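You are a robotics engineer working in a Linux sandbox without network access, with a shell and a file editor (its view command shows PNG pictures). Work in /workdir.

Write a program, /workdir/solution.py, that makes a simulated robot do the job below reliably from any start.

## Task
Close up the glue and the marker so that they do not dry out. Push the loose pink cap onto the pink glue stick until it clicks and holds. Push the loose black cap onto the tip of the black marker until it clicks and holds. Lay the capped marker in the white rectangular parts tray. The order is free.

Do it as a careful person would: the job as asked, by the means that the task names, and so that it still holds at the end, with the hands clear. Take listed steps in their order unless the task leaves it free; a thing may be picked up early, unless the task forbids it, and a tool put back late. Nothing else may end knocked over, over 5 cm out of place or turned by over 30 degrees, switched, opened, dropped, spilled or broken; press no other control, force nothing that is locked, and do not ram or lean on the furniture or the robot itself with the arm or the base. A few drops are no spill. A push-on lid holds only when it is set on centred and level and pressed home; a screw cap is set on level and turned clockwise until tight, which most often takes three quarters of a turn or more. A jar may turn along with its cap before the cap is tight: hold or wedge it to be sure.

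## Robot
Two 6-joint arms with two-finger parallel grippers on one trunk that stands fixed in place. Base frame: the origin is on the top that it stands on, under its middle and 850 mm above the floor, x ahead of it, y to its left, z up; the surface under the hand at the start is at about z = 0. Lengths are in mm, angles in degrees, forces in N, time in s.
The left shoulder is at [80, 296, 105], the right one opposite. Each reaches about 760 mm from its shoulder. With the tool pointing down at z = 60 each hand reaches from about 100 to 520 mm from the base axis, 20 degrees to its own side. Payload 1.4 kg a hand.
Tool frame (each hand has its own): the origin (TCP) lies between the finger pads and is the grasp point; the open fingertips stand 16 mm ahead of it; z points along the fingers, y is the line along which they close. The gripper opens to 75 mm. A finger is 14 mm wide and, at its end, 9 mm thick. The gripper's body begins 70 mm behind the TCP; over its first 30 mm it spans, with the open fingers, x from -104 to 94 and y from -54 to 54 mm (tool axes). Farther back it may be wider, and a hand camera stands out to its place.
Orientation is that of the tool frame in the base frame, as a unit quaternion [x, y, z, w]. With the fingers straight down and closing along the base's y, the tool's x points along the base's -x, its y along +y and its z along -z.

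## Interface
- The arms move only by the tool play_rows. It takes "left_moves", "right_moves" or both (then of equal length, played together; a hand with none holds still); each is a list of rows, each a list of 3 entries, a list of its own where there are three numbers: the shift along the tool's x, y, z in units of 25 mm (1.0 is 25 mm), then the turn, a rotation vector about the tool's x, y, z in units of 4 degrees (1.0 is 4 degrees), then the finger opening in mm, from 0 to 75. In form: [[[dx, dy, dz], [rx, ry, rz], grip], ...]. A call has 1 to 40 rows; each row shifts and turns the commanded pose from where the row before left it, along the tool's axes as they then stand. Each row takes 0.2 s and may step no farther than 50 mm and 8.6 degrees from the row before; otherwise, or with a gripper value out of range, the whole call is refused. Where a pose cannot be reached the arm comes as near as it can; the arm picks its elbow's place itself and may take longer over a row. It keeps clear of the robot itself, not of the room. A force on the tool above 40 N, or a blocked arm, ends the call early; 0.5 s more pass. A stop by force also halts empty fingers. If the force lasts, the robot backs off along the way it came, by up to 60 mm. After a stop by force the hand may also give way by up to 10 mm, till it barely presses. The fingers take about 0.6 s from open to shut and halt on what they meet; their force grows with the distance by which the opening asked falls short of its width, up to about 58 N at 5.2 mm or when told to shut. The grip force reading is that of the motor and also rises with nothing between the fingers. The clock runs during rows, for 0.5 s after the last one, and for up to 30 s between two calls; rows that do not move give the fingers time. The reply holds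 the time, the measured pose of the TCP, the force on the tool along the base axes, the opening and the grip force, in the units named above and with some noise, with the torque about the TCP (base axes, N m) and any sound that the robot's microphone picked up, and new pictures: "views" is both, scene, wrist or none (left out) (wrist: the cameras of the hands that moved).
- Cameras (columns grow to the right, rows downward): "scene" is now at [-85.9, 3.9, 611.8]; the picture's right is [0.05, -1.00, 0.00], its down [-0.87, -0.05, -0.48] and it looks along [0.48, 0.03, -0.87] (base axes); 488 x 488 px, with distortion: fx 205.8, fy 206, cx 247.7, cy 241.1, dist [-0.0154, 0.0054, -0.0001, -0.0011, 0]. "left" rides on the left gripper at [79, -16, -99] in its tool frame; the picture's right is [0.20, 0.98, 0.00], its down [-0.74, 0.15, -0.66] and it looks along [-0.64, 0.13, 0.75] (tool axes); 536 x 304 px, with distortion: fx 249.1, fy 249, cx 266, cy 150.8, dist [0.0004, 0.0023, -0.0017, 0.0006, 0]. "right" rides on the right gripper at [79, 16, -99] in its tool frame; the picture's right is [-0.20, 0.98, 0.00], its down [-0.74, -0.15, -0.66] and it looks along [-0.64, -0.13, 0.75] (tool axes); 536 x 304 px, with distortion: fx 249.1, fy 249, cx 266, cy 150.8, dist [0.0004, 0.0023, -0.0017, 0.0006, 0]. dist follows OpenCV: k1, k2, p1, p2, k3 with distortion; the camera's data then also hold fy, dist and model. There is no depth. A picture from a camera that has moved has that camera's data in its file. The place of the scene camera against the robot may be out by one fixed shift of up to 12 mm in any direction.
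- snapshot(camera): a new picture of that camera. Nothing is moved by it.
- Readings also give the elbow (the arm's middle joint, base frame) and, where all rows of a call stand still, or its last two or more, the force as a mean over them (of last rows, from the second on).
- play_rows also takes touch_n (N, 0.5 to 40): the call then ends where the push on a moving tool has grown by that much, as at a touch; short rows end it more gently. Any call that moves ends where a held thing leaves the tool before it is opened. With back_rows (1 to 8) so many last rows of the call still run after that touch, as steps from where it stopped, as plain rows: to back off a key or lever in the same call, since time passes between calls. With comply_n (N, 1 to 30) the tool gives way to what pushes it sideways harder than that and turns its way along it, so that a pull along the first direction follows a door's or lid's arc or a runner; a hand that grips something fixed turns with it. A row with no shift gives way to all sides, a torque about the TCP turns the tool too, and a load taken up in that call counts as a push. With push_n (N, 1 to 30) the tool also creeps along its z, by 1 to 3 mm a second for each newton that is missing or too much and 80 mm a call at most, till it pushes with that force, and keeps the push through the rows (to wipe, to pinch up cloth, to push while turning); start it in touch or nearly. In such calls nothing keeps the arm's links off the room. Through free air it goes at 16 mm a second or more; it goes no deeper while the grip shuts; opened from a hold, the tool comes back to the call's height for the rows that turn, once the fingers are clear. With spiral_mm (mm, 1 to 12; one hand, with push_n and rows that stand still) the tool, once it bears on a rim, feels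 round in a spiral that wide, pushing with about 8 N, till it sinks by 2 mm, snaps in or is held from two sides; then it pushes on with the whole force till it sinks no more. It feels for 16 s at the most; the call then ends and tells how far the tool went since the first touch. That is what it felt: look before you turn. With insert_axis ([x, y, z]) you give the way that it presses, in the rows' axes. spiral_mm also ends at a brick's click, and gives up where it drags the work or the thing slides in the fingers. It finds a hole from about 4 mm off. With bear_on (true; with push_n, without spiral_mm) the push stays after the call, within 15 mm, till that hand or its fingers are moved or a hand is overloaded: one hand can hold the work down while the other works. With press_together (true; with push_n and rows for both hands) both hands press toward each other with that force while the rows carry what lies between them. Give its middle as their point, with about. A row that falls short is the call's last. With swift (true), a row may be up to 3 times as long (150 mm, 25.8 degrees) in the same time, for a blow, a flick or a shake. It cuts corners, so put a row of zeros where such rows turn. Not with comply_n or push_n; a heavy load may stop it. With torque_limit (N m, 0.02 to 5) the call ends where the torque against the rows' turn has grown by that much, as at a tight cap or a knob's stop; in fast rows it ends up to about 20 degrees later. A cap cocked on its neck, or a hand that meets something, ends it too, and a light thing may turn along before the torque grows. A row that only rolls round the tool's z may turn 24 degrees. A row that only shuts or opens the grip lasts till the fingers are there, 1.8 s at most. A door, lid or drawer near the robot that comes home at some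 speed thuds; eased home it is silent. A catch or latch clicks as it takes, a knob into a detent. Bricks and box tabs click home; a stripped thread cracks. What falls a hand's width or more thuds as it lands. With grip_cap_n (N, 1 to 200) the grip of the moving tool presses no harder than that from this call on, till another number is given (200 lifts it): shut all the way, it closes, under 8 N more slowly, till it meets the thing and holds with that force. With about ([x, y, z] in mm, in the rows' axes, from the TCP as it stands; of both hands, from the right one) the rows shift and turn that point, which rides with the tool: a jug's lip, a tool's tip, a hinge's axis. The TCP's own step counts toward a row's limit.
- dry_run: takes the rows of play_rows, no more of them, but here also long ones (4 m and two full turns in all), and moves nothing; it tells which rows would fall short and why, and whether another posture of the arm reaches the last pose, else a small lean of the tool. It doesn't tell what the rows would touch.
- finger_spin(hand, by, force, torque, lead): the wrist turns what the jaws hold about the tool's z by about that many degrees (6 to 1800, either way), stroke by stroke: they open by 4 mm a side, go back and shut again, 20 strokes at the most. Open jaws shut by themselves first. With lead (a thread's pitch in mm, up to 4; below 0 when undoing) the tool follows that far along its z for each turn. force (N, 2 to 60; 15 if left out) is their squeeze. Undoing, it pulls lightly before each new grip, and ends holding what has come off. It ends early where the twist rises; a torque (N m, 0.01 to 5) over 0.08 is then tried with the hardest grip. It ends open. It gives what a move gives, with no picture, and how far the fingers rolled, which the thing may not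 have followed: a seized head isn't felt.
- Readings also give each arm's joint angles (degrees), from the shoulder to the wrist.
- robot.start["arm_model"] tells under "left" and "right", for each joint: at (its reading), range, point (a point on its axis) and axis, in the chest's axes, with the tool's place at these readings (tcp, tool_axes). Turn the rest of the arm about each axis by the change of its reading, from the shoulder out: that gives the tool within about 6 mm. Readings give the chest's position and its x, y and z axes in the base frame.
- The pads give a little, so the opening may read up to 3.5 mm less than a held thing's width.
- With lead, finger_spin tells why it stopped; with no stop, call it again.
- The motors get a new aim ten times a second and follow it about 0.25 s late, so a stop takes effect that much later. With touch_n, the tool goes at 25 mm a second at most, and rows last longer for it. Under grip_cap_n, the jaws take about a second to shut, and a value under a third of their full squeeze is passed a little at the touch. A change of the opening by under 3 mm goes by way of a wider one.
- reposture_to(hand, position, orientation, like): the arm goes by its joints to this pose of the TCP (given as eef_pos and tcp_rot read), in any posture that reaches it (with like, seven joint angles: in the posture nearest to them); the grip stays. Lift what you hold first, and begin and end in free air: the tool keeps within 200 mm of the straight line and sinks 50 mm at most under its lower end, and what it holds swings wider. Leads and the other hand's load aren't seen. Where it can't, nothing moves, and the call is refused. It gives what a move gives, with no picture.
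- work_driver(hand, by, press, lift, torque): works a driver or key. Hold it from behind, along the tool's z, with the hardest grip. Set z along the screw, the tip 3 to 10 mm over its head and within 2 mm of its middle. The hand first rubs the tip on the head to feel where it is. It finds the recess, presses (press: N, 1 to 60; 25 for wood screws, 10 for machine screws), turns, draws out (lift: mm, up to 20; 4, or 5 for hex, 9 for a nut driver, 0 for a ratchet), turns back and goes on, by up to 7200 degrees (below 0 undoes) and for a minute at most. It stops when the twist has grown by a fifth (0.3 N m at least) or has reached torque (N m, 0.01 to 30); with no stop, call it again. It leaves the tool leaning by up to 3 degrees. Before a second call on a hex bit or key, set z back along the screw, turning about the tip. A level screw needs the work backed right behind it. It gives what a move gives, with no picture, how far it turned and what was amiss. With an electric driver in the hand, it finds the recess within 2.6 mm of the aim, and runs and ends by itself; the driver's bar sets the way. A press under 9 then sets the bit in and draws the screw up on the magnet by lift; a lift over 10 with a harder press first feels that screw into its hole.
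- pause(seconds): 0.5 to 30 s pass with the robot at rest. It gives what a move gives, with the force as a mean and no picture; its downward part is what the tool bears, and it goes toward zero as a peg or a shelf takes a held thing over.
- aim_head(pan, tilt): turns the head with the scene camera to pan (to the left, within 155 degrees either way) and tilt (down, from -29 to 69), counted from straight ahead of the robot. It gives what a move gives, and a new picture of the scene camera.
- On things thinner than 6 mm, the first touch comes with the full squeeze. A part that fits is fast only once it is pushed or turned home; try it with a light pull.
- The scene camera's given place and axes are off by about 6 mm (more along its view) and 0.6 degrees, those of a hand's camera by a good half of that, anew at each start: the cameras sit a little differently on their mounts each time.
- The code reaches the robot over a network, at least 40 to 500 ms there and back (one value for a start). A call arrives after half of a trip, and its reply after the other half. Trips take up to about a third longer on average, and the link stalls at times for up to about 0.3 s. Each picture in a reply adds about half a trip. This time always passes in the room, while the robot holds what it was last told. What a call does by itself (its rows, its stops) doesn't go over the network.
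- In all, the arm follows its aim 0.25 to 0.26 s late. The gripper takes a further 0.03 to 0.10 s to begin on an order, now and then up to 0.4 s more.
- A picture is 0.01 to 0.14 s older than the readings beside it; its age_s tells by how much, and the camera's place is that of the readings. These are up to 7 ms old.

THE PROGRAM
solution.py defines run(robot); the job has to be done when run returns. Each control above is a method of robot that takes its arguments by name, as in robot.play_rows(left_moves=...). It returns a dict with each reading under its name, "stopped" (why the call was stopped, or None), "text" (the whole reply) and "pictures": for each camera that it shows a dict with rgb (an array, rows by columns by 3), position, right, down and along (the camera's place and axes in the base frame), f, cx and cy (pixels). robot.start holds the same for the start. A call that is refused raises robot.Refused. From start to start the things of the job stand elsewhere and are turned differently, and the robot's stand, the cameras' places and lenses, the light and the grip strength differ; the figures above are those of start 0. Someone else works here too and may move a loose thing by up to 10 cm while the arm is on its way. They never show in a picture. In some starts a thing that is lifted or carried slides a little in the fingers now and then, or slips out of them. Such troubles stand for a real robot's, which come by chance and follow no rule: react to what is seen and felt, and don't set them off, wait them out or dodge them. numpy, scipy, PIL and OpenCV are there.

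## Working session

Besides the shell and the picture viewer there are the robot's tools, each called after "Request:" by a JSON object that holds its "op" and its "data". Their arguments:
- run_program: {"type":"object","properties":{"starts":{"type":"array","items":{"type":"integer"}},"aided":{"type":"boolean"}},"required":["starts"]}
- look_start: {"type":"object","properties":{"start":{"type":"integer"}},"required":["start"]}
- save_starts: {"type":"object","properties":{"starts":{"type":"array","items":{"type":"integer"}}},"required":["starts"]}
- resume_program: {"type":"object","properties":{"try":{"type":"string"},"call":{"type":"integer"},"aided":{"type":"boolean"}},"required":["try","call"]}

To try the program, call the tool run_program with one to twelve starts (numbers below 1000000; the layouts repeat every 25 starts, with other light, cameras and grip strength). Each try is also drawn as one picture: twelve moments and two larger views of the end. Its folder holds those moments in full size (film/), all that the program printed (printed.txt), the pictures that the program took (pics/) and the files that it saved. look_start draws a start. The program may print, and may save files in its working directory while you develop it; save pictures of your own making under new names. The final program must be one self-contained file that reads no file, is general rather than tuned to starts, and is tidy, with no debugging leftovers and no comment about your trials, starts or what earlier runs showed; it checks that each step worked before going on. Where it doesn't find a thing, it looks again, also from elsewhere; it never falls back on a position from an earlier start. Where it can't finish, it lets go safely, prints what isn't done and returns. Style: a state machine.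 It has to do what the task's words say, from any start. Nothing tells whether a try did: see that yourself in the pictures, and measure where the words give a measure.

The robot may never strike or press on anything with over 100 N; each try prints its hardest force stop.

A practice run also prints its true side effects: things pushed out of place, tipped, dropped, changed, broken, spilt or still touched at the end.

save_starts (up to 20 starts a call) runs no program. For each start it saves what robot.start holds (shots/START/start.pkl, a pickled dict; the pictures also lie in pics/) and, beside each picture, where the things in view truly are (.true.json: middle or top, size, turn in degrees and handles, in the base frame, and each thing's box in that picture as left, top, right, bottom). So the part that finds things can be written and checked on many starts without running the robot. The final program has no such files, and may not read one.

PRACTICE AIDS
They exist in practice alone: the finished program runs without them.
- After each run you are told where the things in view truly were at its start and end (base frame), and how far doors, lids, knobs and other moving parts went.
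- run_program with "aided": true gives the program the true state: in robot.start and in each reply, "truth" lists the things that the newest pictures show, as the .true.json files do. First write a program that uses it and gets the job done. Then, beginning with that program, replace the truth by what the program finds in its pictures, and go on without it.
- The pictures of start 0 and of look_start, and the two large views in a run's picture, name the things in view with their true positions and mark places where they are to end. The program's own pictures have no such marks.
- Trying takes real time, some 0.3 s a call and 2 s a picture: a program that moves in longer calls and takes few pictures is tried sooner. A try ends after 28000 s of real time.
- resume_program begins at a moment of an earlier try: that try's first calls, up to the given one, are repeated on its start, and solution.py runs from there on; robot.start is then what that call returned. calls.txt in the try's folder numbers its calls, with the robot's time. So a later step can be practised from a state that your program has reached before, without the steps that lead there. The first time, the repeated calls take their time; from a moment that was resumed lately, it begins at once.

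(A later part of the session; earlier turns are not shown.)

View /tmp/m.png

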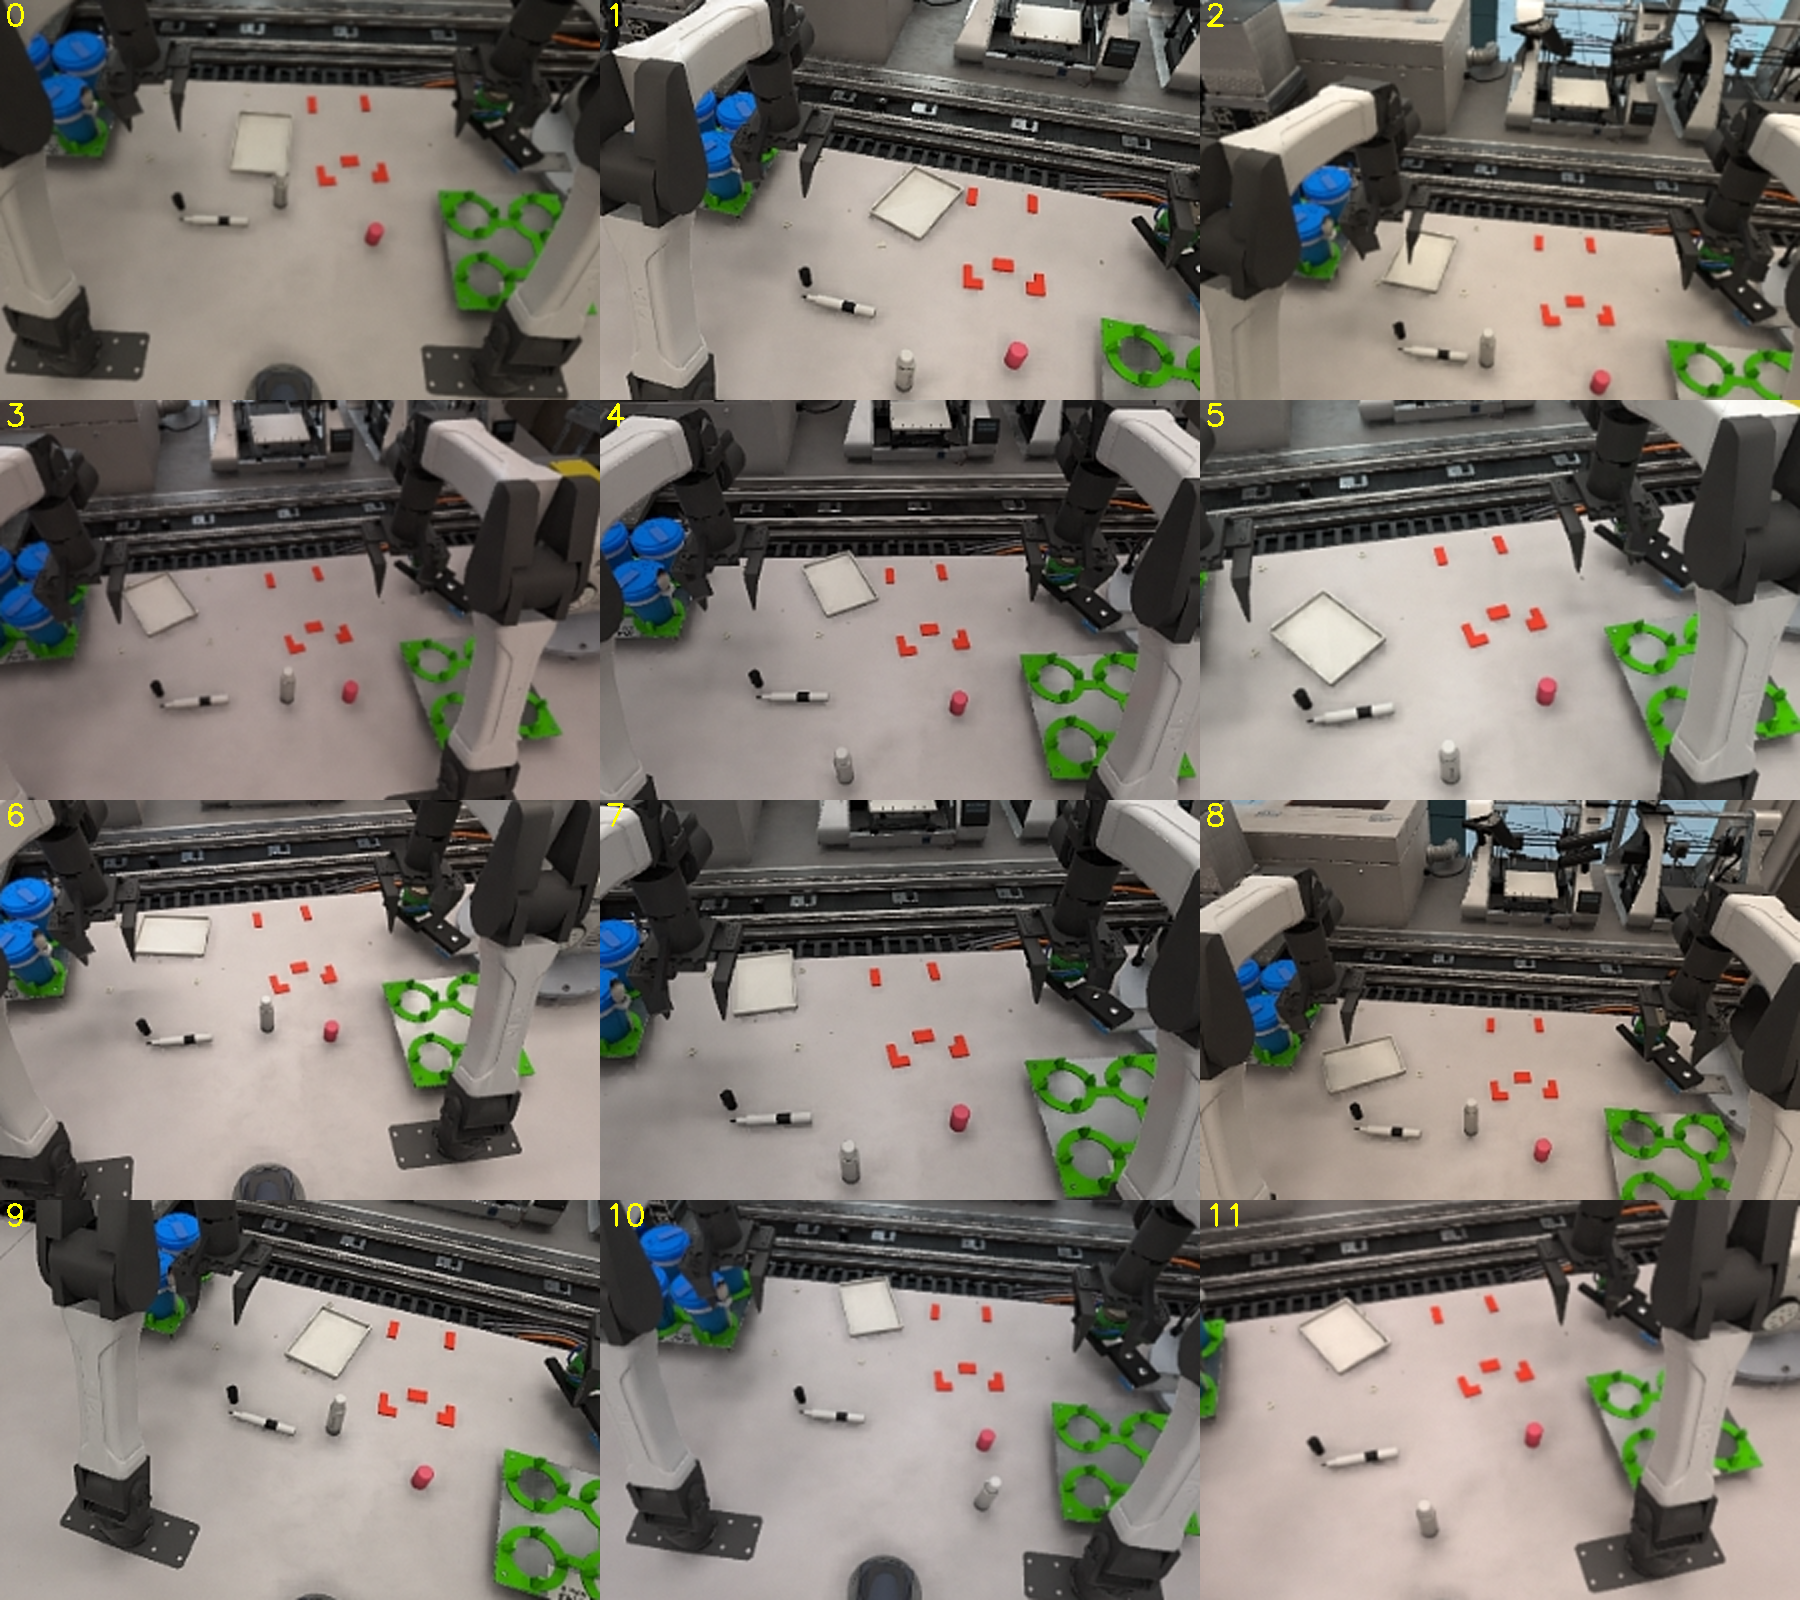

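```bash
mkdir -p /workdir/dev; cd /workdir; cat > dev/base.py <<'EOF'
import numpy as np, cv2, pickle, time
from scipy.spatial.transform import Rotation as Rot
np.set_printoptions(precision=2, suppress=True, linewidth=160)
DOWN = np.diag([-1.0, 1.0, -1.0])
def rz(a): return Rot.from_euler('z', a, degrees=True).as_matrix()
def ry(a): return Rot.from_euler('y', a, degrees=True).as_matrix()
def rx(a): return Rot.from_euler('x', a, degrees=True).as_matrix()
def pose(r, h):
    return np.array(r[h+'_eef_pos'], float), Rot.from_quat(r[h+'_tcp_rot']).as_matrix()
def rows_between(p0, R0, p1, R1, grip, step=30., turn=6., n=None):
    rv = Rot.from_matrix(R0.T @ R1).as_rotvec(degrees=True)
    if n is None:
        n = max(1, int(np.ceil(max(np.linalg.norm(p1-p0)/step, np.linalg.norm(rv)/turn))))
    rows = []; R = R0
    dR = Rot.from_rotvec(rv/n, degrees=True).as_matrix()
    for i in range(n):
        d = R.T @ (p1-p0)/n
        rows.append([(d/25).tolist(), (rv/n/4).tolist(), float(grip)])
        R = R @ dR
    return rows
def truth(r, name):
    t = r.get('truth')
    if t is None: return None
    if isinstance(t, dict): t = t.get('things', t)
    for th in t:
        if th['name'] == name: return th
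EOF
cat > dev/e1.py <<'EOF'
def run(robot):
    r = robot.start
    print(type(r['truth']), str(r['truth'])[:300])
    log = []
    st = {'r': r}
    cmd = {h: pose(r, h) for h in ('left', 'right')}
    def go(h, p, R, grip=75, views='wrist'):
        p = np.array(p, float)
        rows = rows_between(*cmd[h], p, R, grip)
        r = robot.play_rows(**{h+'_moves': rows}, views=views)
        cmd[h] = (p, R)
        q, Q = pose(r, h)
        print(h, 'cmd', p, 'err', q-p, 'rot err', Rot.from_matrix(Q@R.T).as_rotvec(degrees=True), 'F', r[h+'_wrist_force'], r['stopped'], r['time_s'], r[h+'_joint angles'])
        log.append((h, r))
        return r
    r = go('right', [270, -140, 130], DOWN)
    print(r['text'])
    go('right', [270, -140, 70], DOWN)
    for i in range(3):
        go('right', [270, -140, 70], DOWN, views='none')
    go('right', [270, -140, 150], DOWN, views='none')
    go('right', [320, 10, 130], DOWN)
    go('right', [300, -200, 150], DOWN, views='none')
    go('left', [320, 191, 130], DOWN)
    go('left', [320, 191, 65], DOWN)
    go('left', [290, 150, 60], DOWN)
    go('left', [290, 129, 100], rz(-60) @ DOWN)
    go('left', [300, 170, 70], rz(60) @ DOWN)
    pickle.dump(log, open('log.pkl', 'wb'))
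EOF
cat dev/base.py dev/e1.py > solution.py
```

```text
(no output)
```

Request:
{"op": "run_program", "data": {"starts": [0], "aided": true}}

```text
start 0: the program ran to its end; ended at 27 s after 13 calls; force stops 0; side effects: none; picture: runs/003_start0/film.png
truly, at the start (base frame, mm): glue stick middle [336.0, 17.0, 44.0], turned -61.0 degrees; marker middle [290.0, 129.0, 8.0], turned 0.0 degrees; piece tray top [470.0, 57.0, 6.0], turned 178.0 degrees; coffee spoon middle [445.0, 343.0, 93.0], turned -111.0 degrees; marker cap middle [320.0, 191.0, 18.0], turned -90.0 degrees; suction tool middle [525.0, -358.0, 60.0], turned -152.0 degrees; cup lid middle [457.0, 390.0, 120.0], turned -100.0 degrees; stepped puzzle piece middle [411.0, -162.0, 3.0], turned -174.0 degrees; lid stopper middle [438.0, 398.0, 132.0], turned to 0.0 degrees (shut 0.0, open 80.0); cup pallet middle [250.0, -355.0, 25.0], turned -90.0 degrees; cup middle [452.0, 382.0, 76.0], turned -100.0 degrees; puzzle tray middle [470.0, 57.0, 8.0], turned 178.0 degrees; puzzle tile middle [435.0, -109.0, 3.0], turned -84.0 degrees; glue cap middle [270.0, -140.0, 19.0], turned -90.0 degrees; lid stopper middle [555.0, 379.0, 132.0], turned to 0.0 degrees (shut 0.0, open 80.0); coffee spoon middle [596.0, 352.0, 93.0], turned -67.0 degrees
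truly, at the end (base frame, mm): glue stick middle [336.0, 17.0, 44.0], turned -61.0 degrees; marker middle [262.0, 189.0, 8.0], turned 156.0 degrees; piece tray top [470.0, 57.0, 6.0], turned 178.0 degrees; marker cap middle [320.0, 191.0, 18.0], turned -90.0 degrees; glue cap middle [270.0, -140.0, 19.0], turned -90.0 degrees; stepped puzzle piece middle [411.0, -162.0, 3.0], turned -174.0 degrees; cup pallet middle [250.0, -355.0, 25.0], turned -90.0 degrees; puzzle tray middle [470.0, 57.0, 8.0], turned 178.0 degrees; puzzle tile middle [435.0, -109.0, 3.0], turned -84.0 degrees; coffee spoon middle [445.0, 343.0, 93.0], turned -111.0 degrees; L-shaped puzzle piece middle [399.0, -64.0, 3.0], turned -172.0 degrees; cup middle [452.0, 382.0, 76.0], turned -100.0 degrees; lid stopper middle [438.0, 398.0, 132.0], turned to 0.0 degrees (shut 0.0, open 80.0); cup lid middle [457.0, 390.0, 120.0], turned -100.0 degrees; suction tool middle [525.0, -358.0, 60.0], turned -152.0 degrees; puzzle bar middle [588.0, -146.0, 3.0], turned -176.0 degrees
truly, parts that move: lid stopper turns from 0 (shut) to 80 (open) degrees: 0 at the start, 0 to 0 on the way, 0 at the end; lid stopper turns from 0 (shut) to 80 (open) degrees: 0 at the start, 0 to 0 on the way, 0 at the end; lid stopper turns from 0 (shut) to 80 (open) degrees: 0 at the start, 0 to 0 on the way, 0 at the end
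s: [389.1, 218.9, 132.3]
left_tcp_rot: [0.003, 1.0, -0.004, 0.002]
left_wrist_force: [0.1, -0.2, 0.4]
left_moment: [0.03, 0.0, -0.03]
left_opening: 75.1
left_grasp_force: 0.0
left_joint angles: [12.2, 24.5, 0.0, 73.0, 82.2, 89.6, 11.8]
left_elbow: [188.2, 271.4, 344.1]
right_eef_pos: [270.5, -140.4, 130.1]
right_tcp_rot: [-0.003, 1.0, 0.002, -0.003]
right_wrist_force: [2.9, 1.4, 1.8]
right_moment: [0.05, 0.03, 0.02]
right_opening: 74.8
right_grasp_force: 0.1
right_joint angles: [31.9, 6.3, 0.0, 96.8, 77.1, 89.7, 31.7]
right_elbow: [102.5, -273.6, 365.9]
right joints allow a turn about the tool's z of: [90.0, -160.0]
chest position: [0.2, 0.1, 105.0]
chest axes: [[1.0, 0.0, 0.0], [0.0, 1.0, 0.0], [0.0, 0.0, 1.0]]
head pan, tilt: [3.1, 61.0]
right cmd [ 270. -140.   70.] err [0.7 0.3 2.7] rot err [0.34 0.23 0.23] F [0.8, 0.7, 0.9] None 3.7 [32.0, 7.5, 0.0, 108.6, 63.9, 89.6, 31.8]
right cmd [ 270. -140.   70.] err [0.6 0.2 2.6] rot err [0.34 0.23 0.23] F [-0.8, 0.2, 0.9] None 5.0 [32.0, 7.5, 0.0, 108.6, 63.9, 89.6, 31.8]
right cmd [ 270. -140.   70.] err [0.6 0.2 2.6] rot err [0.34 0.23 0.23] F [0.1, 0.7, 1.7] None 6.1 [32.0, 7.5, 0.0, 108.6, 63.9, 89.6, 31.8]
right cmd [ 270. -140.   70.] err [0.5 0.1 2.5] rot err [0.34 0.23 0.23] F [-0.2, 0.1, 0.7] None 7.2 [32.0, 7.5, 0.0, 108.6, 63.9, 89.6, 31.9]
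right cmd [ 270. -140.  150.] err [-1.2  0.5 -0.3] rot err [0.34 0.23 0.23] F [-1.1, -1.8, -2.5] None 8.7 [32.2, 6.2, 0.0, 92.5, 81.3, 89.6, 32.0]
right cmd [320.  10. 130.] err [-5.3 -9.8  0.4] rot err [ 0.69 -0.11  0.46] F [-3.8, -4.9, -1.2] None 10.8 [45.0, 35.7, 0.0, 56.3, 87.4, 89.6, 44.5]
right cmd [ 300. -200.  150.] err [-3.  -8.9 -2.1] rot err [ 0.34 -0.23 -0.34] F [1.1, 0.9, -0.9] None 13.6 [17.8, 4.9, 0.0, 94.2, 80.6, 89.7, 18.1]
left cmd [320. 191. 130.] err [ 1.   0.2 -1.4] rot err [ 0.    0.46 -0.34] F [4.4, -2.1, 0.7] None 15.1 [19.6, 11.7, 0.0, 91.0, 77.8, 89.9, 19.3]
left cmd [320. 191.  65.] err [-0.1 -0.4  0.4] rot err [-0.11  0.11 -0.34] F [-0.5, 0.1, 1.6] None 16.8 [19.7, 12.7, 0.0, 104.2, 63.3, 89.8, 19.5]
left cmd [290. 150.  60.] err [-0.4  0.4 -0.1] rot err [ 0.    0.46 -0.34] F [2.9, -0.9, -0.5] None 18.2 [28.6, 10.9, 0.0, 107.7, 61.9, 89.8, 28.3]
left cmd [290. 129. 100.] err [ 0.3 -0.1 -1.2] rot err [-0.02 -0.26  0.25] F [0.1, -0.5, -1.5] None 21.3 [39.7, 12.2, 0.0, 97.0, 70.7, 90.1, -20.1]
left cmd [300. 170.  70.] err [-0.3  0.1 -0.5] rot err [ 0.04  0.16 -0.41] F [1.6, -0.9, 0.2] None 26.4 [19.4, 2.8, 0.0, 114.4, 62.9, 90.1, 79.0]
```

```bash
cd /workdir; ls -R runs/003_start0; cat runs/003_start0/calls.txt; head -c 1200 runs/003_start0/printed.txt; cat > dev/mont.py <<'EOF'
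import sys, cv2, numpy as np, glob
def mont(files, out, cols=3, s=1.0, crop=None):
    ims=[]
    for f in files:
        im=cv2.imread(f) if isinstance(f,str) else f
        if crop: im=im[crop[1]:crop[3],crop[0]:crop[2]]
        im=cv2.resize(im,None,fx=s,fy=s,interpolation=cv2.INTER_CUBIC)
        if isinstance(f,str): cv2.putText(im,f.split('/')[-1][:-4],(3,14),0,0.5,(0,255,255),1)
        ims.append(im)
    H=max(i.shape[0] for i in ims); W=max(i.shape[1] for i in ims)
    ims=[cv2.copyMakeBorder(i,0,H-i.shape[0],0,W-i.shape[1],cv2.BORDER_CONSTANT) for i in ims]
    while len(ims)%cols: ims.append(np.zeros_like(ims[0]))
    cv2.imwrite(out,np.vstack([np.hstack(ims[i:i+cols]) for i in range(0,len(ims),cols)]))
if __name__=='__main__':
    mont(sys.argv[4:], sys.argv[1], int(sys.argv[2]), float(sys.argv[3]))
EOF
python3 dev/mont.py /tmp/m.png 2 1.5 $(ls runs/003_start0/pics/*.png | grep -v 000_)
```

```text
runs/003_start0:
calls.txt
film
film.png
log.pkl
pics
printed.txt
solution.py

runs/003_start0/film:
00_0s.png
01_0s.png
02_6s.png
03_6s.png
04_6s.png
05_14s.png
06_14s.png
07_22s.png
08_22s.png
09_22s.png
10_27s.png
11_27s.png

runs/003_start0/pics:
000_left.json
000_left.png
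000_right.json
000_right.png
000_scene.json
000_scene.png
001_right.json
001_right.png
002_right.json
002_right.png
008_right.json
008_right.png
011_left.json
011_left.png
012_left.json
012_left.png
013_left.json
013_left.png
014_left.json
014_left.png
016_left.json
016_left.png
1 2.2 s play_rows
2 3.7 s play_rows
3 5.0 s play_rows
4 6.1 s play_rows
5 7.2 s play_rows
6 8.7 s play_rows
7 10.8 s play_rows
8 13.6 s play_rows
9 15.1 s play_rows
10 16.8 s play_rows
11 18.2 s play_rows
12 21.3 s play_rows
13 26.4 s play_rows
<class 'list'> [{'name': 'glue stick', 'centre': [336.0, 17.0, 44.0], 'size': [25.0, 25.0, 88.0], 'yaw': -61.0, 'tilt': 0, 'foot_top_z': [0.0, 88.0]}, {'name': 'marker', 'centre': [290.0, 129.0, 8.0], 'size': [16.0, 16.0, 117.0], 'yaw': 0.0, 'tilt': 90, 'foot_top_z': [-3.0, 19.0]}, {'name': 'piece tray', 'top': [4
right cmd [ 270. -140.  130.] err [ 0.5 -0.4  0.1] rot err [0.23 0.34 0.34] F [2.9, 1.4, 1.8] None 2.2 [31.9, 6.3, 0.0, 96.8, 77.1, 89.7, 31.7]
time_s: 2.2
left_eef_pos: [389.1, 218.9, 132.3]
left_tcp_rot: [0.003, 1.0, -0.004, 0.002]
left_wrist_force: [0.1, -0.2, 0.4]
left_moment: [0.03, 0.0, -0.03]
left_opening: 75.1
left_grasp_force: 0.0
left_joint angles: [12.2, 24.5, 0.0, 73.0, 82.2, 89.6, 11.8]
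left_elbow: [188.2, 271.4, 344.1]
right_eef_pos: [270.5, -140.4, 130.1]
right_tcp_rot: [-0.003, 1.0, 0.002, -0.003]
right_wrist_force: [2.9, 1.4, 1.8]
right_moment: [0.05, 0.03, 0.02]
right_opening: 74.8
right_grasp_force: 0.1
right_joint angles: [31.9, 6.3, 0.0, 96.8, 77.1, 89.7, 31.7]
right_elbow: [102.5, -273.6, 365.9]
right joints allow a turn about the tool's z of: [90.0, -160.0]
chest position: [0.2, 0.1, 105.0]
chest axes: [[1.0, 0.0, 0.0], [0.0, 1.0, 0.0], [0.0, 0.0, 1
```

View /tmp/m.png

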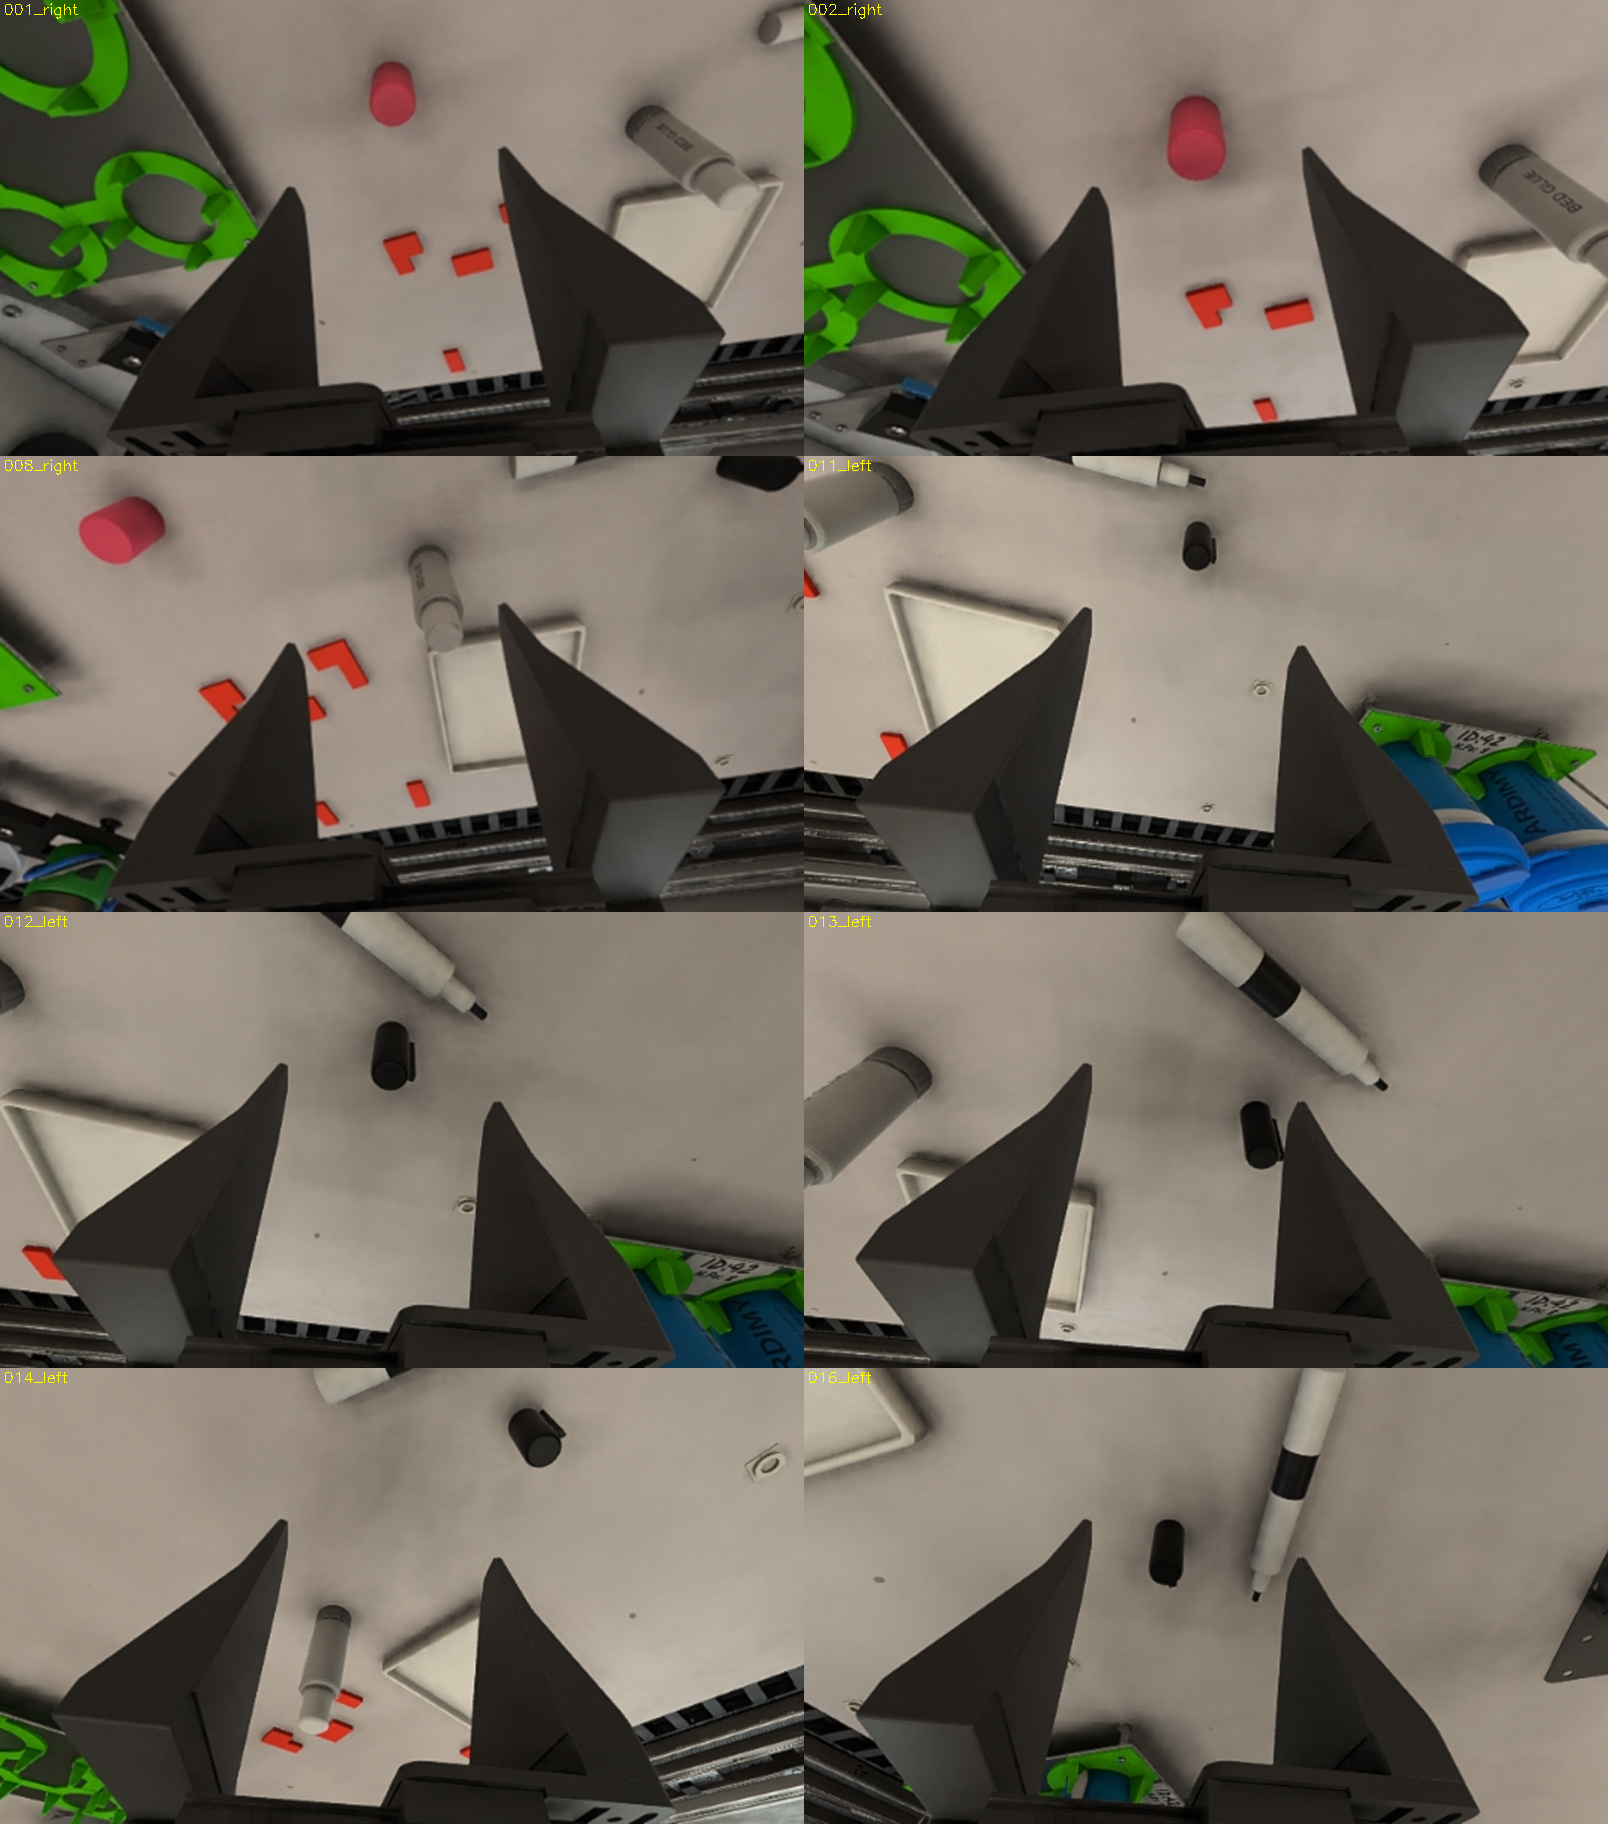

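```bash
cd /workdir; python3 -c "
import cv2,numpy as np
d='runs/003_start0/pics/'
def c(f,x,y,w,h,s): 
    return cv2.resize(cv2.imread(d+f+'.png')[y:y+h,x:x+w],None,fx=s,fy=s,interpolation=cv2.INTER_CUBIC)
a=c('001_right',405,55,120,100,5); b=c('012_left',225,0,120,125,4)
b=cv2.copyMakeBorder(b,0,0,0,0,0)
e=c('008_right',250,45,80,100,5)
cv2.imwrite('/tmp/m.png',np.hstack([a,b,e]))
"
```

```text
(no output)
```

View /tmp/m.png

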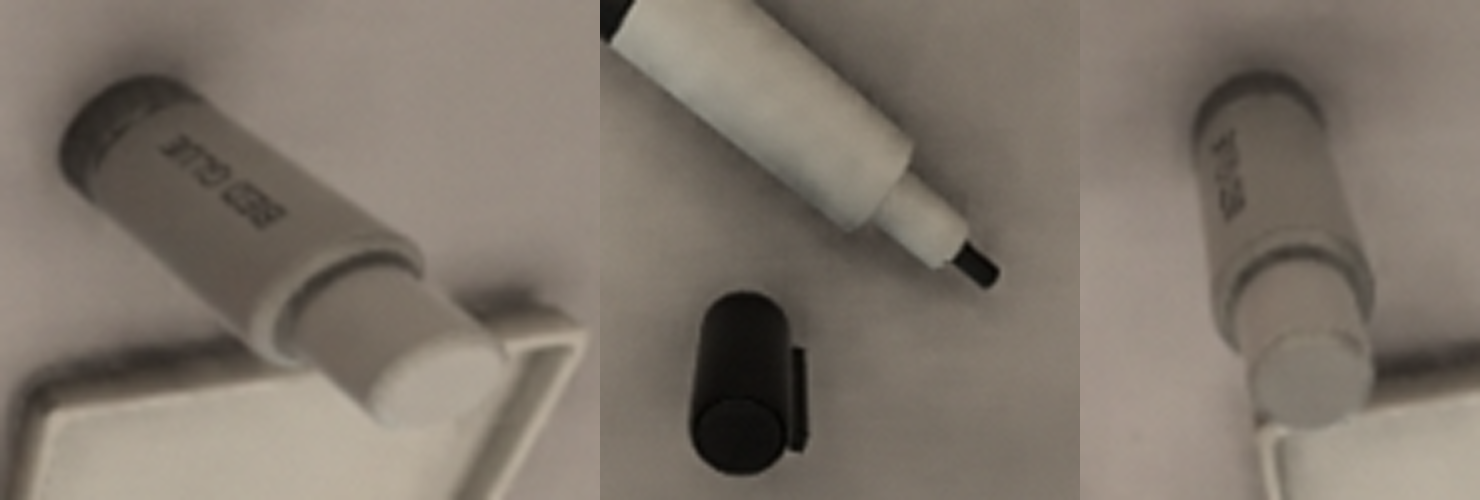

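View /workdir/runs/003_start0/film.png

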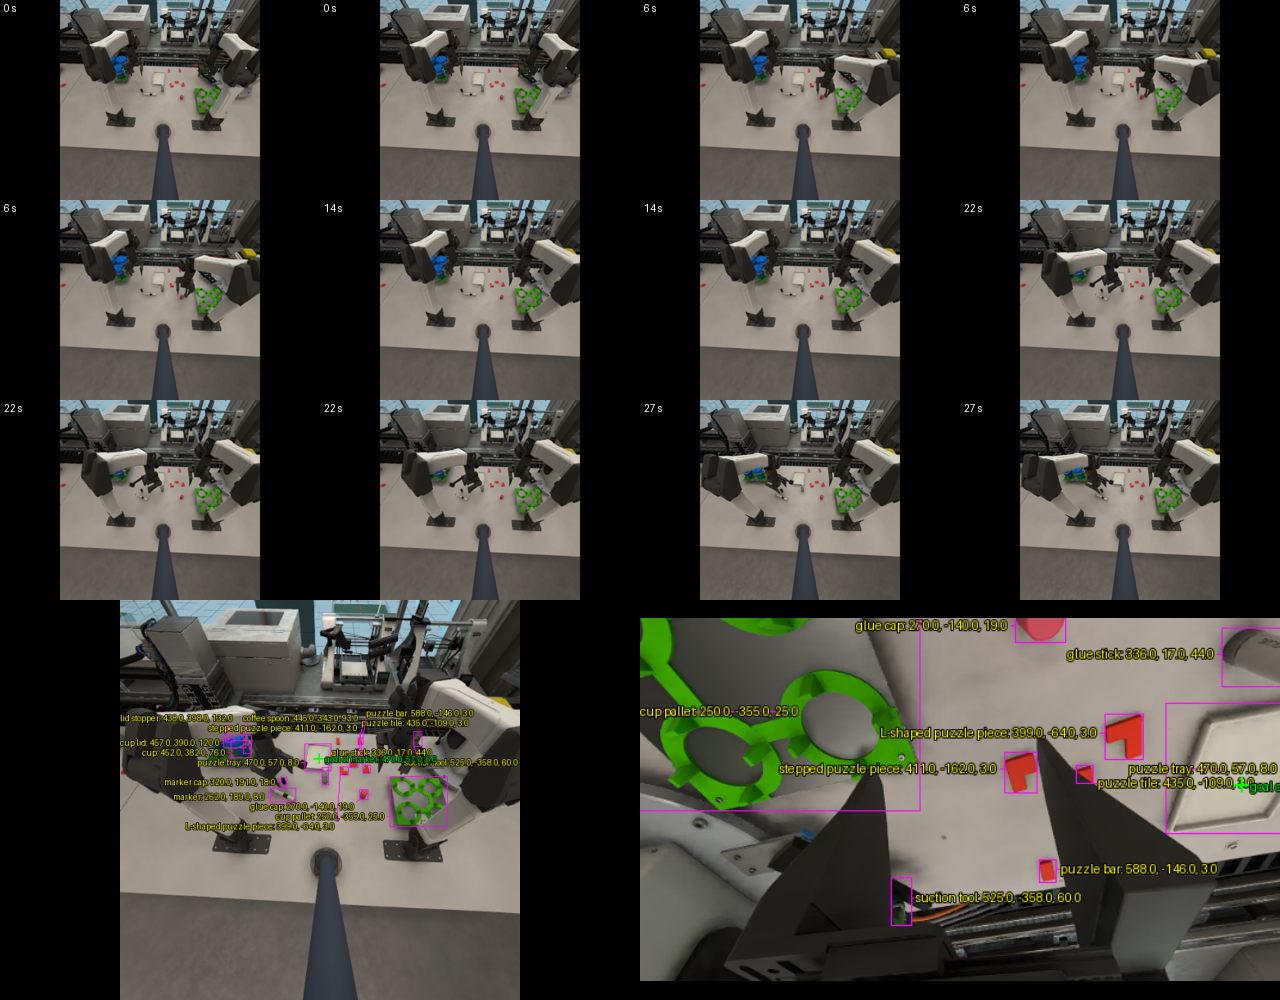

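```bash
cd /workdir; cat > dev/cam.py <<'EOF'
import numpy as np, cv2
class Cam:
    def __init__(s, pic):
        s.rgb = pic.get('rgb')
        s.p = np.array(pic['position'], float)
        R = np.array([pic['right'], pic['down'], pic['along']], float).T
        u, _, vt = np.linalg.svd(R); s.R = u @ vt
        s.K = np.array([[pic['f'], 0, pic['cx']], [0, pic.get('fy', pic['f']), pic['cy']], [0, 0, 1.]])
        s.dist = np.array(pic.get('dist', np.zeros(5)), float)
    def proj(s, P):
        P = np.asarray(P, float)
        Q = (P.reshape(-1, 3) - s.p) @ s.R
        x = Q[:, 0]/Q[:, 2]; y = Q[:, 1]/Q[:, 2]
        k1, k2, p1, p2, k3 = s.dist
        r2 = x*x+y*y; d = 1+r2*(k1+r2*(k2+r2*k3))
        u = x*d+2*p1*x*y+p2*(r2+2*x*x); v = y*d+p1*(r2+2*y*y)+2*p2*x*y
        return np.stack([s.K[0,0]*u+s.K[0,2], s.K[1,1]*v+s.K[1,2]], -1).reshape(P.shape[:-1]+(2,))
    def ray(s, uv):
        uv = np.asarray(uv, float)
        n = cv2.undistortPoints(uv.reshape(-1, 1, 2), s.K, s.dist).reshape(-1, 2)
        d = np.c_[n, np.ones(len(n))] @ s.R.T
        return (d/np.linalg.norm(d, axis=1, keepdims=True)).reshape(uv.shape[:-1]+(3,))
    def on_z(s, uv, z):
        d = s.ray(uv)
        return s.p + d*((z-s.p[2])/d[..., 2:3])
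EOF
python3 -c "
import sys; sys.path.insert(0,'dev')
from base import *; from cam import *
log=pickle.load(open('runs/003_start0/log.pkl','rb'))
ims=[]
for h,r in log:
    if h not in r['pictures']: continue
    c=Cam(r['pictures'][h]); im=cv2.resize(c.rgb[...,::-1],None,fx=1.5,fy=1.5)
    p,R=pose(r,h)
    print(h, 'cam in tool',R.T@(c.p-p), (R.T@c.R)[:,2])
    for th in r['truth']:
        if 'centre' in th:
            uv=c.proj(th['centre'])
            if th['name'] in('glue cap','marker cap','glue stick','puzzle tile'): print('   ',th['name'],th.get('box'),uv, [k for k in th])
            for z in th.get('foot_top_z',[]):
                uv=c.proj(th['centre'][:2]+[z])
                cv2.circle(im,tuple(int(x) for x in (uv+.5)*1.5),2,(255,255,0),-1)
    for y in (-37.5,37.5):
        for z in (0,16):
            uv=c.proj(p+R@[0,y,z]); cv2.circle(im,tuple(int(x) for x in (uv+.5)*1.5),2,(0,255,0),-1)
    ims.append(im)
from mont import mont
mont([ims[i] for i in (0,2,3,5)],'/tmp/m.png',2)
"
```

```text
right cam in tool [ 79.8   16.77 -99.06] [-0.64 -0.13  0.75]
    glue stick None [459.59 110.36] ['name', 'centre', 'size', 'yaw', 'tilt', 'foot_top_z']
    glue cap None [265.92  61.08] ['name', 'centre', 'size', 'yaw', 'tilt', 'foot_top_z']
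    marker cap None [686.84  36.68] ['name', 'centre', 'size', 'yaw', 'tilt', 'foot_top_z']
    puzzle tile None [314.05 174.68] ['name', 'centre', 'size', 'yaw', 'tilt', 'foot_top_z']
right cam in tool [ 79.93  16.71 -99.08] [-0.64 -0.13  0.75]
    glue stick None [507.65 153.39] ['name', 'centre', 'size', 'yaw', 'tilt', 'foot_top_z']
    glue cap None [264.82  92.96] ['name', 'centre', 'size', 'yaw', 'tilt', 'foot_top_z']
    marker cap None [814.26  61.1 ] ['name', 'centre', 'size', 'yaw', 'tilt', 'foot_top_z']
    puzzle tile None [320.92 210.66] ['name', 'centre', 'size', 'yaw', 'tilt', 'foot_top_z']
right cam in tool [ 79.78  16.22 -98.68] [-0.64 -0.13  0.75]
    glue stick None [289.87  93.7 ] ['name', 'centre', 'size', 'yaw', 'tilt', 'foot_top_z']
    marker cap None [508.14  17.37] ['name', 'centre', 'size', 'yaw', 'tilt', 'foot_top_z']
    glue cap None [81.58 40.72] ['name', 'centre', 'size', 'yaw', 'tilt', 'foot_top_z']
    puzzle tile None [198.46 165.65] ['name', 'centre', 'size', 'yaw', 'tilt', 'foot_top_z']
left cam in tool [ 78.39 -18.07 -99.48] [-0.64  0.13  0.75]
    glue stick None [25.66 45.84] ['name', 'centre', 'size', 'yaw', 'tilt', 'foot_top_z']
    marker cap None [267.85  59.24] ['name', 'centre', 'size', 'yaw', 'tilt', 'foot_top_z']
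    glue cap None [-372.82 -186.94] ['name', 'centre', 'size', 'yaw', 'tilt', 'foot_top_z']
    puzzle tile None [-41.35 104.52] ['name', 'centre', 'size', 'yaw', 'tilt', 'foot_top_z']
left cam in tool [ 77.89 -17.97 -99.61] [-0.64  0.14  0.75]
    glue stick None [-61.12  86.3 ] ['name', 'centre', 'size', 'yaw', 'tilt', 'foot_top_z']
    marker cap None [269.03  96.08] ['name', 'centre', 'size', 'yaw', 'tilt', 'foot_top_z']
    glue cap None [-1057.02  -375.07] ['name', 'centre', 'size', 'yaw', 'tilt', 'foot_top_z']
    puzzle tile None [-111.69  142.57] ['name', 'centre', 'size', 'yaw', 'tilt', 'foot_top_z']
left cam in tool [ 78.1  -17.67 -99.98] [-0.64  0.13  0.75]
    glue stick None [ 38.98 148.92] ['name', 'centre', 'size', 'yaw', 'tilt', 'foot_top_z']
    marker cap None [313.26 145.76] ['name', 'centre', 'size', 'yaw', 'tilt', 'foot_top_z']
    glue cap None [-453.73  -83.89] ['name', 'centre', 'size', 'yaw', 'tilt', 'foot_top_z']
    puzzle tile None [-40.32 179.82] ['name', 'centre', 'size', 'yaw', 'tilt', 'foot_top_z']
left cam in tool [ 77.22 -16.73 -99.85] [-0.64  0.13  0.75]
    glue stick None [224.98 195.55] ['name', 'centre', 'size', 'yaw', 'tilt', 'foot_top_z']
    marker cap None [360.03  35.29] ['name', 'centre', 'size', 'yaw', 'tilt', 'foot_top_z']
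    glue cap None [110.01 216.63] ['name', 'centre', 'size', 'yaw', 'tilt', 'foot_top_z']
    puzzle tile None [232.7  240.65] ['name', 'centre', 'size', 'yaw', 'tilt', 'foot_top_z']
left cam in tool [ 80.13 -17.62 -99.39] [-0.64  0.13  0.75]
    glue stick None [-105.37 -396.27] ['name', 'centre', 'size', 'yaw', 'tilt', 'foot_top_z']
    marker cap None [250.05 127.08] ['name', 'centre', 'size', 'yaw', 'tilt', 'foot_top_z']
    glue cap None [ 6854.14 24962.43] ['name', 'centre', 'size', 'yaw', 'tilt', 'foot_top_z']Traceback (most recent call last):
  File "<string>", line 17, in <module>
    cv2.circle(im,tuple(int(x) for x in (uv+.5)*1.5),2,(255,255,0),-1)
    ~~~~~~~~~~^^^^^^^^^^^^^^^^^^^^^^^^^^^^^^^^^^^^^^^^^^^^^^^^^^^^^^^^
cv2.error: OpenCV(4.12.0) :-1: error: (-5:Bad argument) in function 'circle'
> Overload resolution failed:
>  - Can't parse 'center'. Sequence item with index 0 has a wrong type
>  - Can't parse 'center'. Sequence item with index 0 has a wrong type
```

View /tmp/m.png

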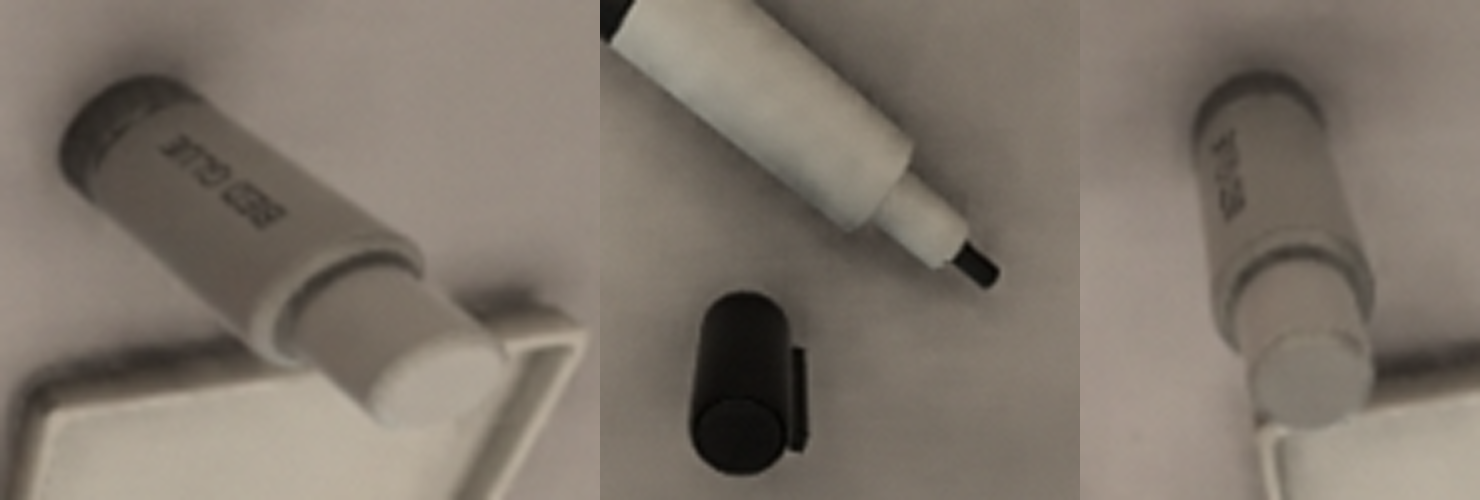

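```bash
cd /workdir; python3 -c "
import sys; sys.path.insert(0,'dev')
from base import *; from cam import *
log=pickle.load(open('runs/003_start0/log.pkl','rb'))
ims=[]
for h,r in log:
    if h not in r['pictures']: continue
    c=Cam(r['pictures'][h]); im=cv2.resize(c.rgb[...,::-1],None,fx=1.5,fy=1.5)
    p,R=pose(r,h)
    for th in r['truth']:
        if 'centre' in th:
            for z in th.get('foot_top_z',[]):
                uv=np.clip(c.proj(th['centre'][:2]+[z]),-1000,2000)
                cv2.circle(im,tuple(int(x) for x in (uv+.5)*1.5),2,(255,255,0),-1)
    for y in (-37.5,37.5):
        for z in (0,16):
            uv=c.proj(p+R@[0,y,z]); cv2.circle(im,tuple(int(x) for x in (uv+.5)*1.5),2,(0,255,0),-1)
    ims.append(im)
from mont import mont
mont([ims[i] for i in (0,2,3,6)],'/tmp/m.png',2)
for i in range(12):
    s=pickle.load(open(f'shots/{i}/start.pkl','rb'))
    for h in ('left','right'):
        c=Cam(s['pictures'][h]); p,R=pose(s,h)
        print(i,h,R.T@(c.p-p), Rot.from_matrix(R.T@c.R).as_euler('xyz',degrees=True), c.K[0,0],c.K[0,2],c.K[1,2],c.rgb.shape, c.dist*100)
"
```

```text
0 left [ 78.6  -18.17 -99.58] [-41.03   0.05  78.22] 249.1 266.0 150.8 (304, 536, 3) [ 0.04  0.23 -0.17  0.06  0.  ]
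0 right [ 79.7   16.42 -99.06] [-41.06   0.   101.55] 249.1 266.0 150.8 (304, 536, 3) [ 0.04  0.23 -0.17  0.06  0.  ]
1 left [ 79.44 -17.94 -99.65] [-41.01   0.02  78.18] 249.1 266.0 150.8 (304, 536, 3) [ 0.04  0.23 -0.17  0.06  0.  ]
1 right [ 79.61  17.02 -98.95] [-41.09  -0.04 101.58] 249.1 266.0 150.8 (304, 536, 3) [ 0.04  0.23 -0.17  0.06  0.  ]
2 left [ 77.6  -16.86 -99.33] [-41.     0.13  78.17] 249.1 266.0 150.8 (304, 536, 3) [ 0.04  0.23 -0.17  0.06  0.  ]
2 right [ 79.21  16.12 -99.07] [-40.87  -0.   101.63] 249.1 266.0 150.8 (304, 536, 3) [ 0.04  0.23 -0.17  0.06  0.  ]
3 left [ 78.81 -15.27 -99.44] [-41.07  -0.04  78.17] 249.1 266.0 150.8 (304, 536, 3) [ 0.04  0.23 -0.17  0.06  0.  ]
3 right [ 78.6   15.82 -98.95] [-40.98  -0.   101.61] 249.1 266.0 150.8 (304, 536, 3) [ 0.04  0.23 -0.17  0.06  0.  ]
4 left [ 79.82 -15.08 -99.43] [-40.99  -0.07  78.26] 249.1 266.0 150.8 (304, 536, 3) [ 0.04  0.23 -0.17  0.06  0.  ]
4 right [ 78.18  16.32 -98.62] [-41.02  -0.18 101.63] 249.1 266.0 150.8 (304, 536, 3) [ 0.04  0.23 -0.17  0.06  0.  ]
5 left [ 79.84 -17.02 -99.65] [-41.05   0.16  78.22] 249.1 266.0 150.8 (304, 536, 3) [ 0.04  0.23 -0.17  0.06  0.  ]
5 right [ 79.07  16.78 -99.06] [-41.08   0.01 101.69] 249.1 266.0 150.8 (304, 536, 3) [ 0.04  0.23 -0.17  0.06  0.  ]
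6 left [ 78.34 -15.31 -99.64] [-41.02   0.09  78.28] 249.1 266.0 150.8 (304, 536, 3) [ 0.04  0.23 -0.17  0.06  0.  ]
6 right [ 78.86  15.88 -98.84] [-41.04  -0.01 101.8 ] 249.1 266.0 150.8 (304, 536, 3) [ 0.04  0.23 -0.17  0.06  0.  ]
7 left [ 79.   -17.87 -99.75] [-41.06   0.09  78.27] 249.1 266.0 150.8 (304, 536, 3) [ 0.04  0.23 -0.17  0.06  0.  ]
7 right [ 79.41  17.02 -99.02] [-41.07  -0.04 101.71] 249.1 266.0 150.8 (304, 536, 3) [ 0.04  0.23 -0.17  0.06  0.  ]
8 left [ 80.36 -15.88 -99.93] [-40.99   0.02  78.27] 249.1 266.0 150.8 (304, 536, 3) [ 0.04  0.23 -0.17  0.06  0.  ]
8 right [ 78.51  16.77 -98.93] [-40.98  -0.08 101.57] 249.1 266.0 150.8 (304, 536, 3) [ 0.04  0.23 -0.17  0.06  0.  ]
9 left [ 78.17 -16.98 -99.53] [-41.05   0.    78.38] 249.1 266.0 150.8 (304, 536, 3) [ 0.04  0.23 -0.17  0.06  0.  ]
9 right [ 79.67  16.48 -99.  ] [-41.15  -0.02 101.74] 249.1 266.0 150.8 (304, 536, 3) [ 0.04  0.23 -0.17  0.06  0.  ]
10 left [ 79.96 -15.38 -99.62] [-41.1   -0.02  78.23] 249.1 266.0 150.8 (304, 536, 3) [ 0.04  0.23 -0.17  0.06  0.  ]
10 right [ 78.21  16.43 -99.5 ] [-40.94  -0.02 101.66] 249.1 266.0 150.8 (304, 536, 3) [ 0.04  0.23 -0.17  0.06  0.  ]
11 left [ 80.56 -15.68 -99.45] [-41.14   0.14  78.31] 249.1 266.0 150.8 (304, 536, 3) [ 0.04  0.23 -0.17  0.06  0.  ]
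11 right [ 78.17  16.88 -98.97] [-41.02   0.09 101.7 ] 249.1 266.0 150.8 (304, 536, 3) [ 0.04  0.23 -0.17  0.06  0.  ]
```

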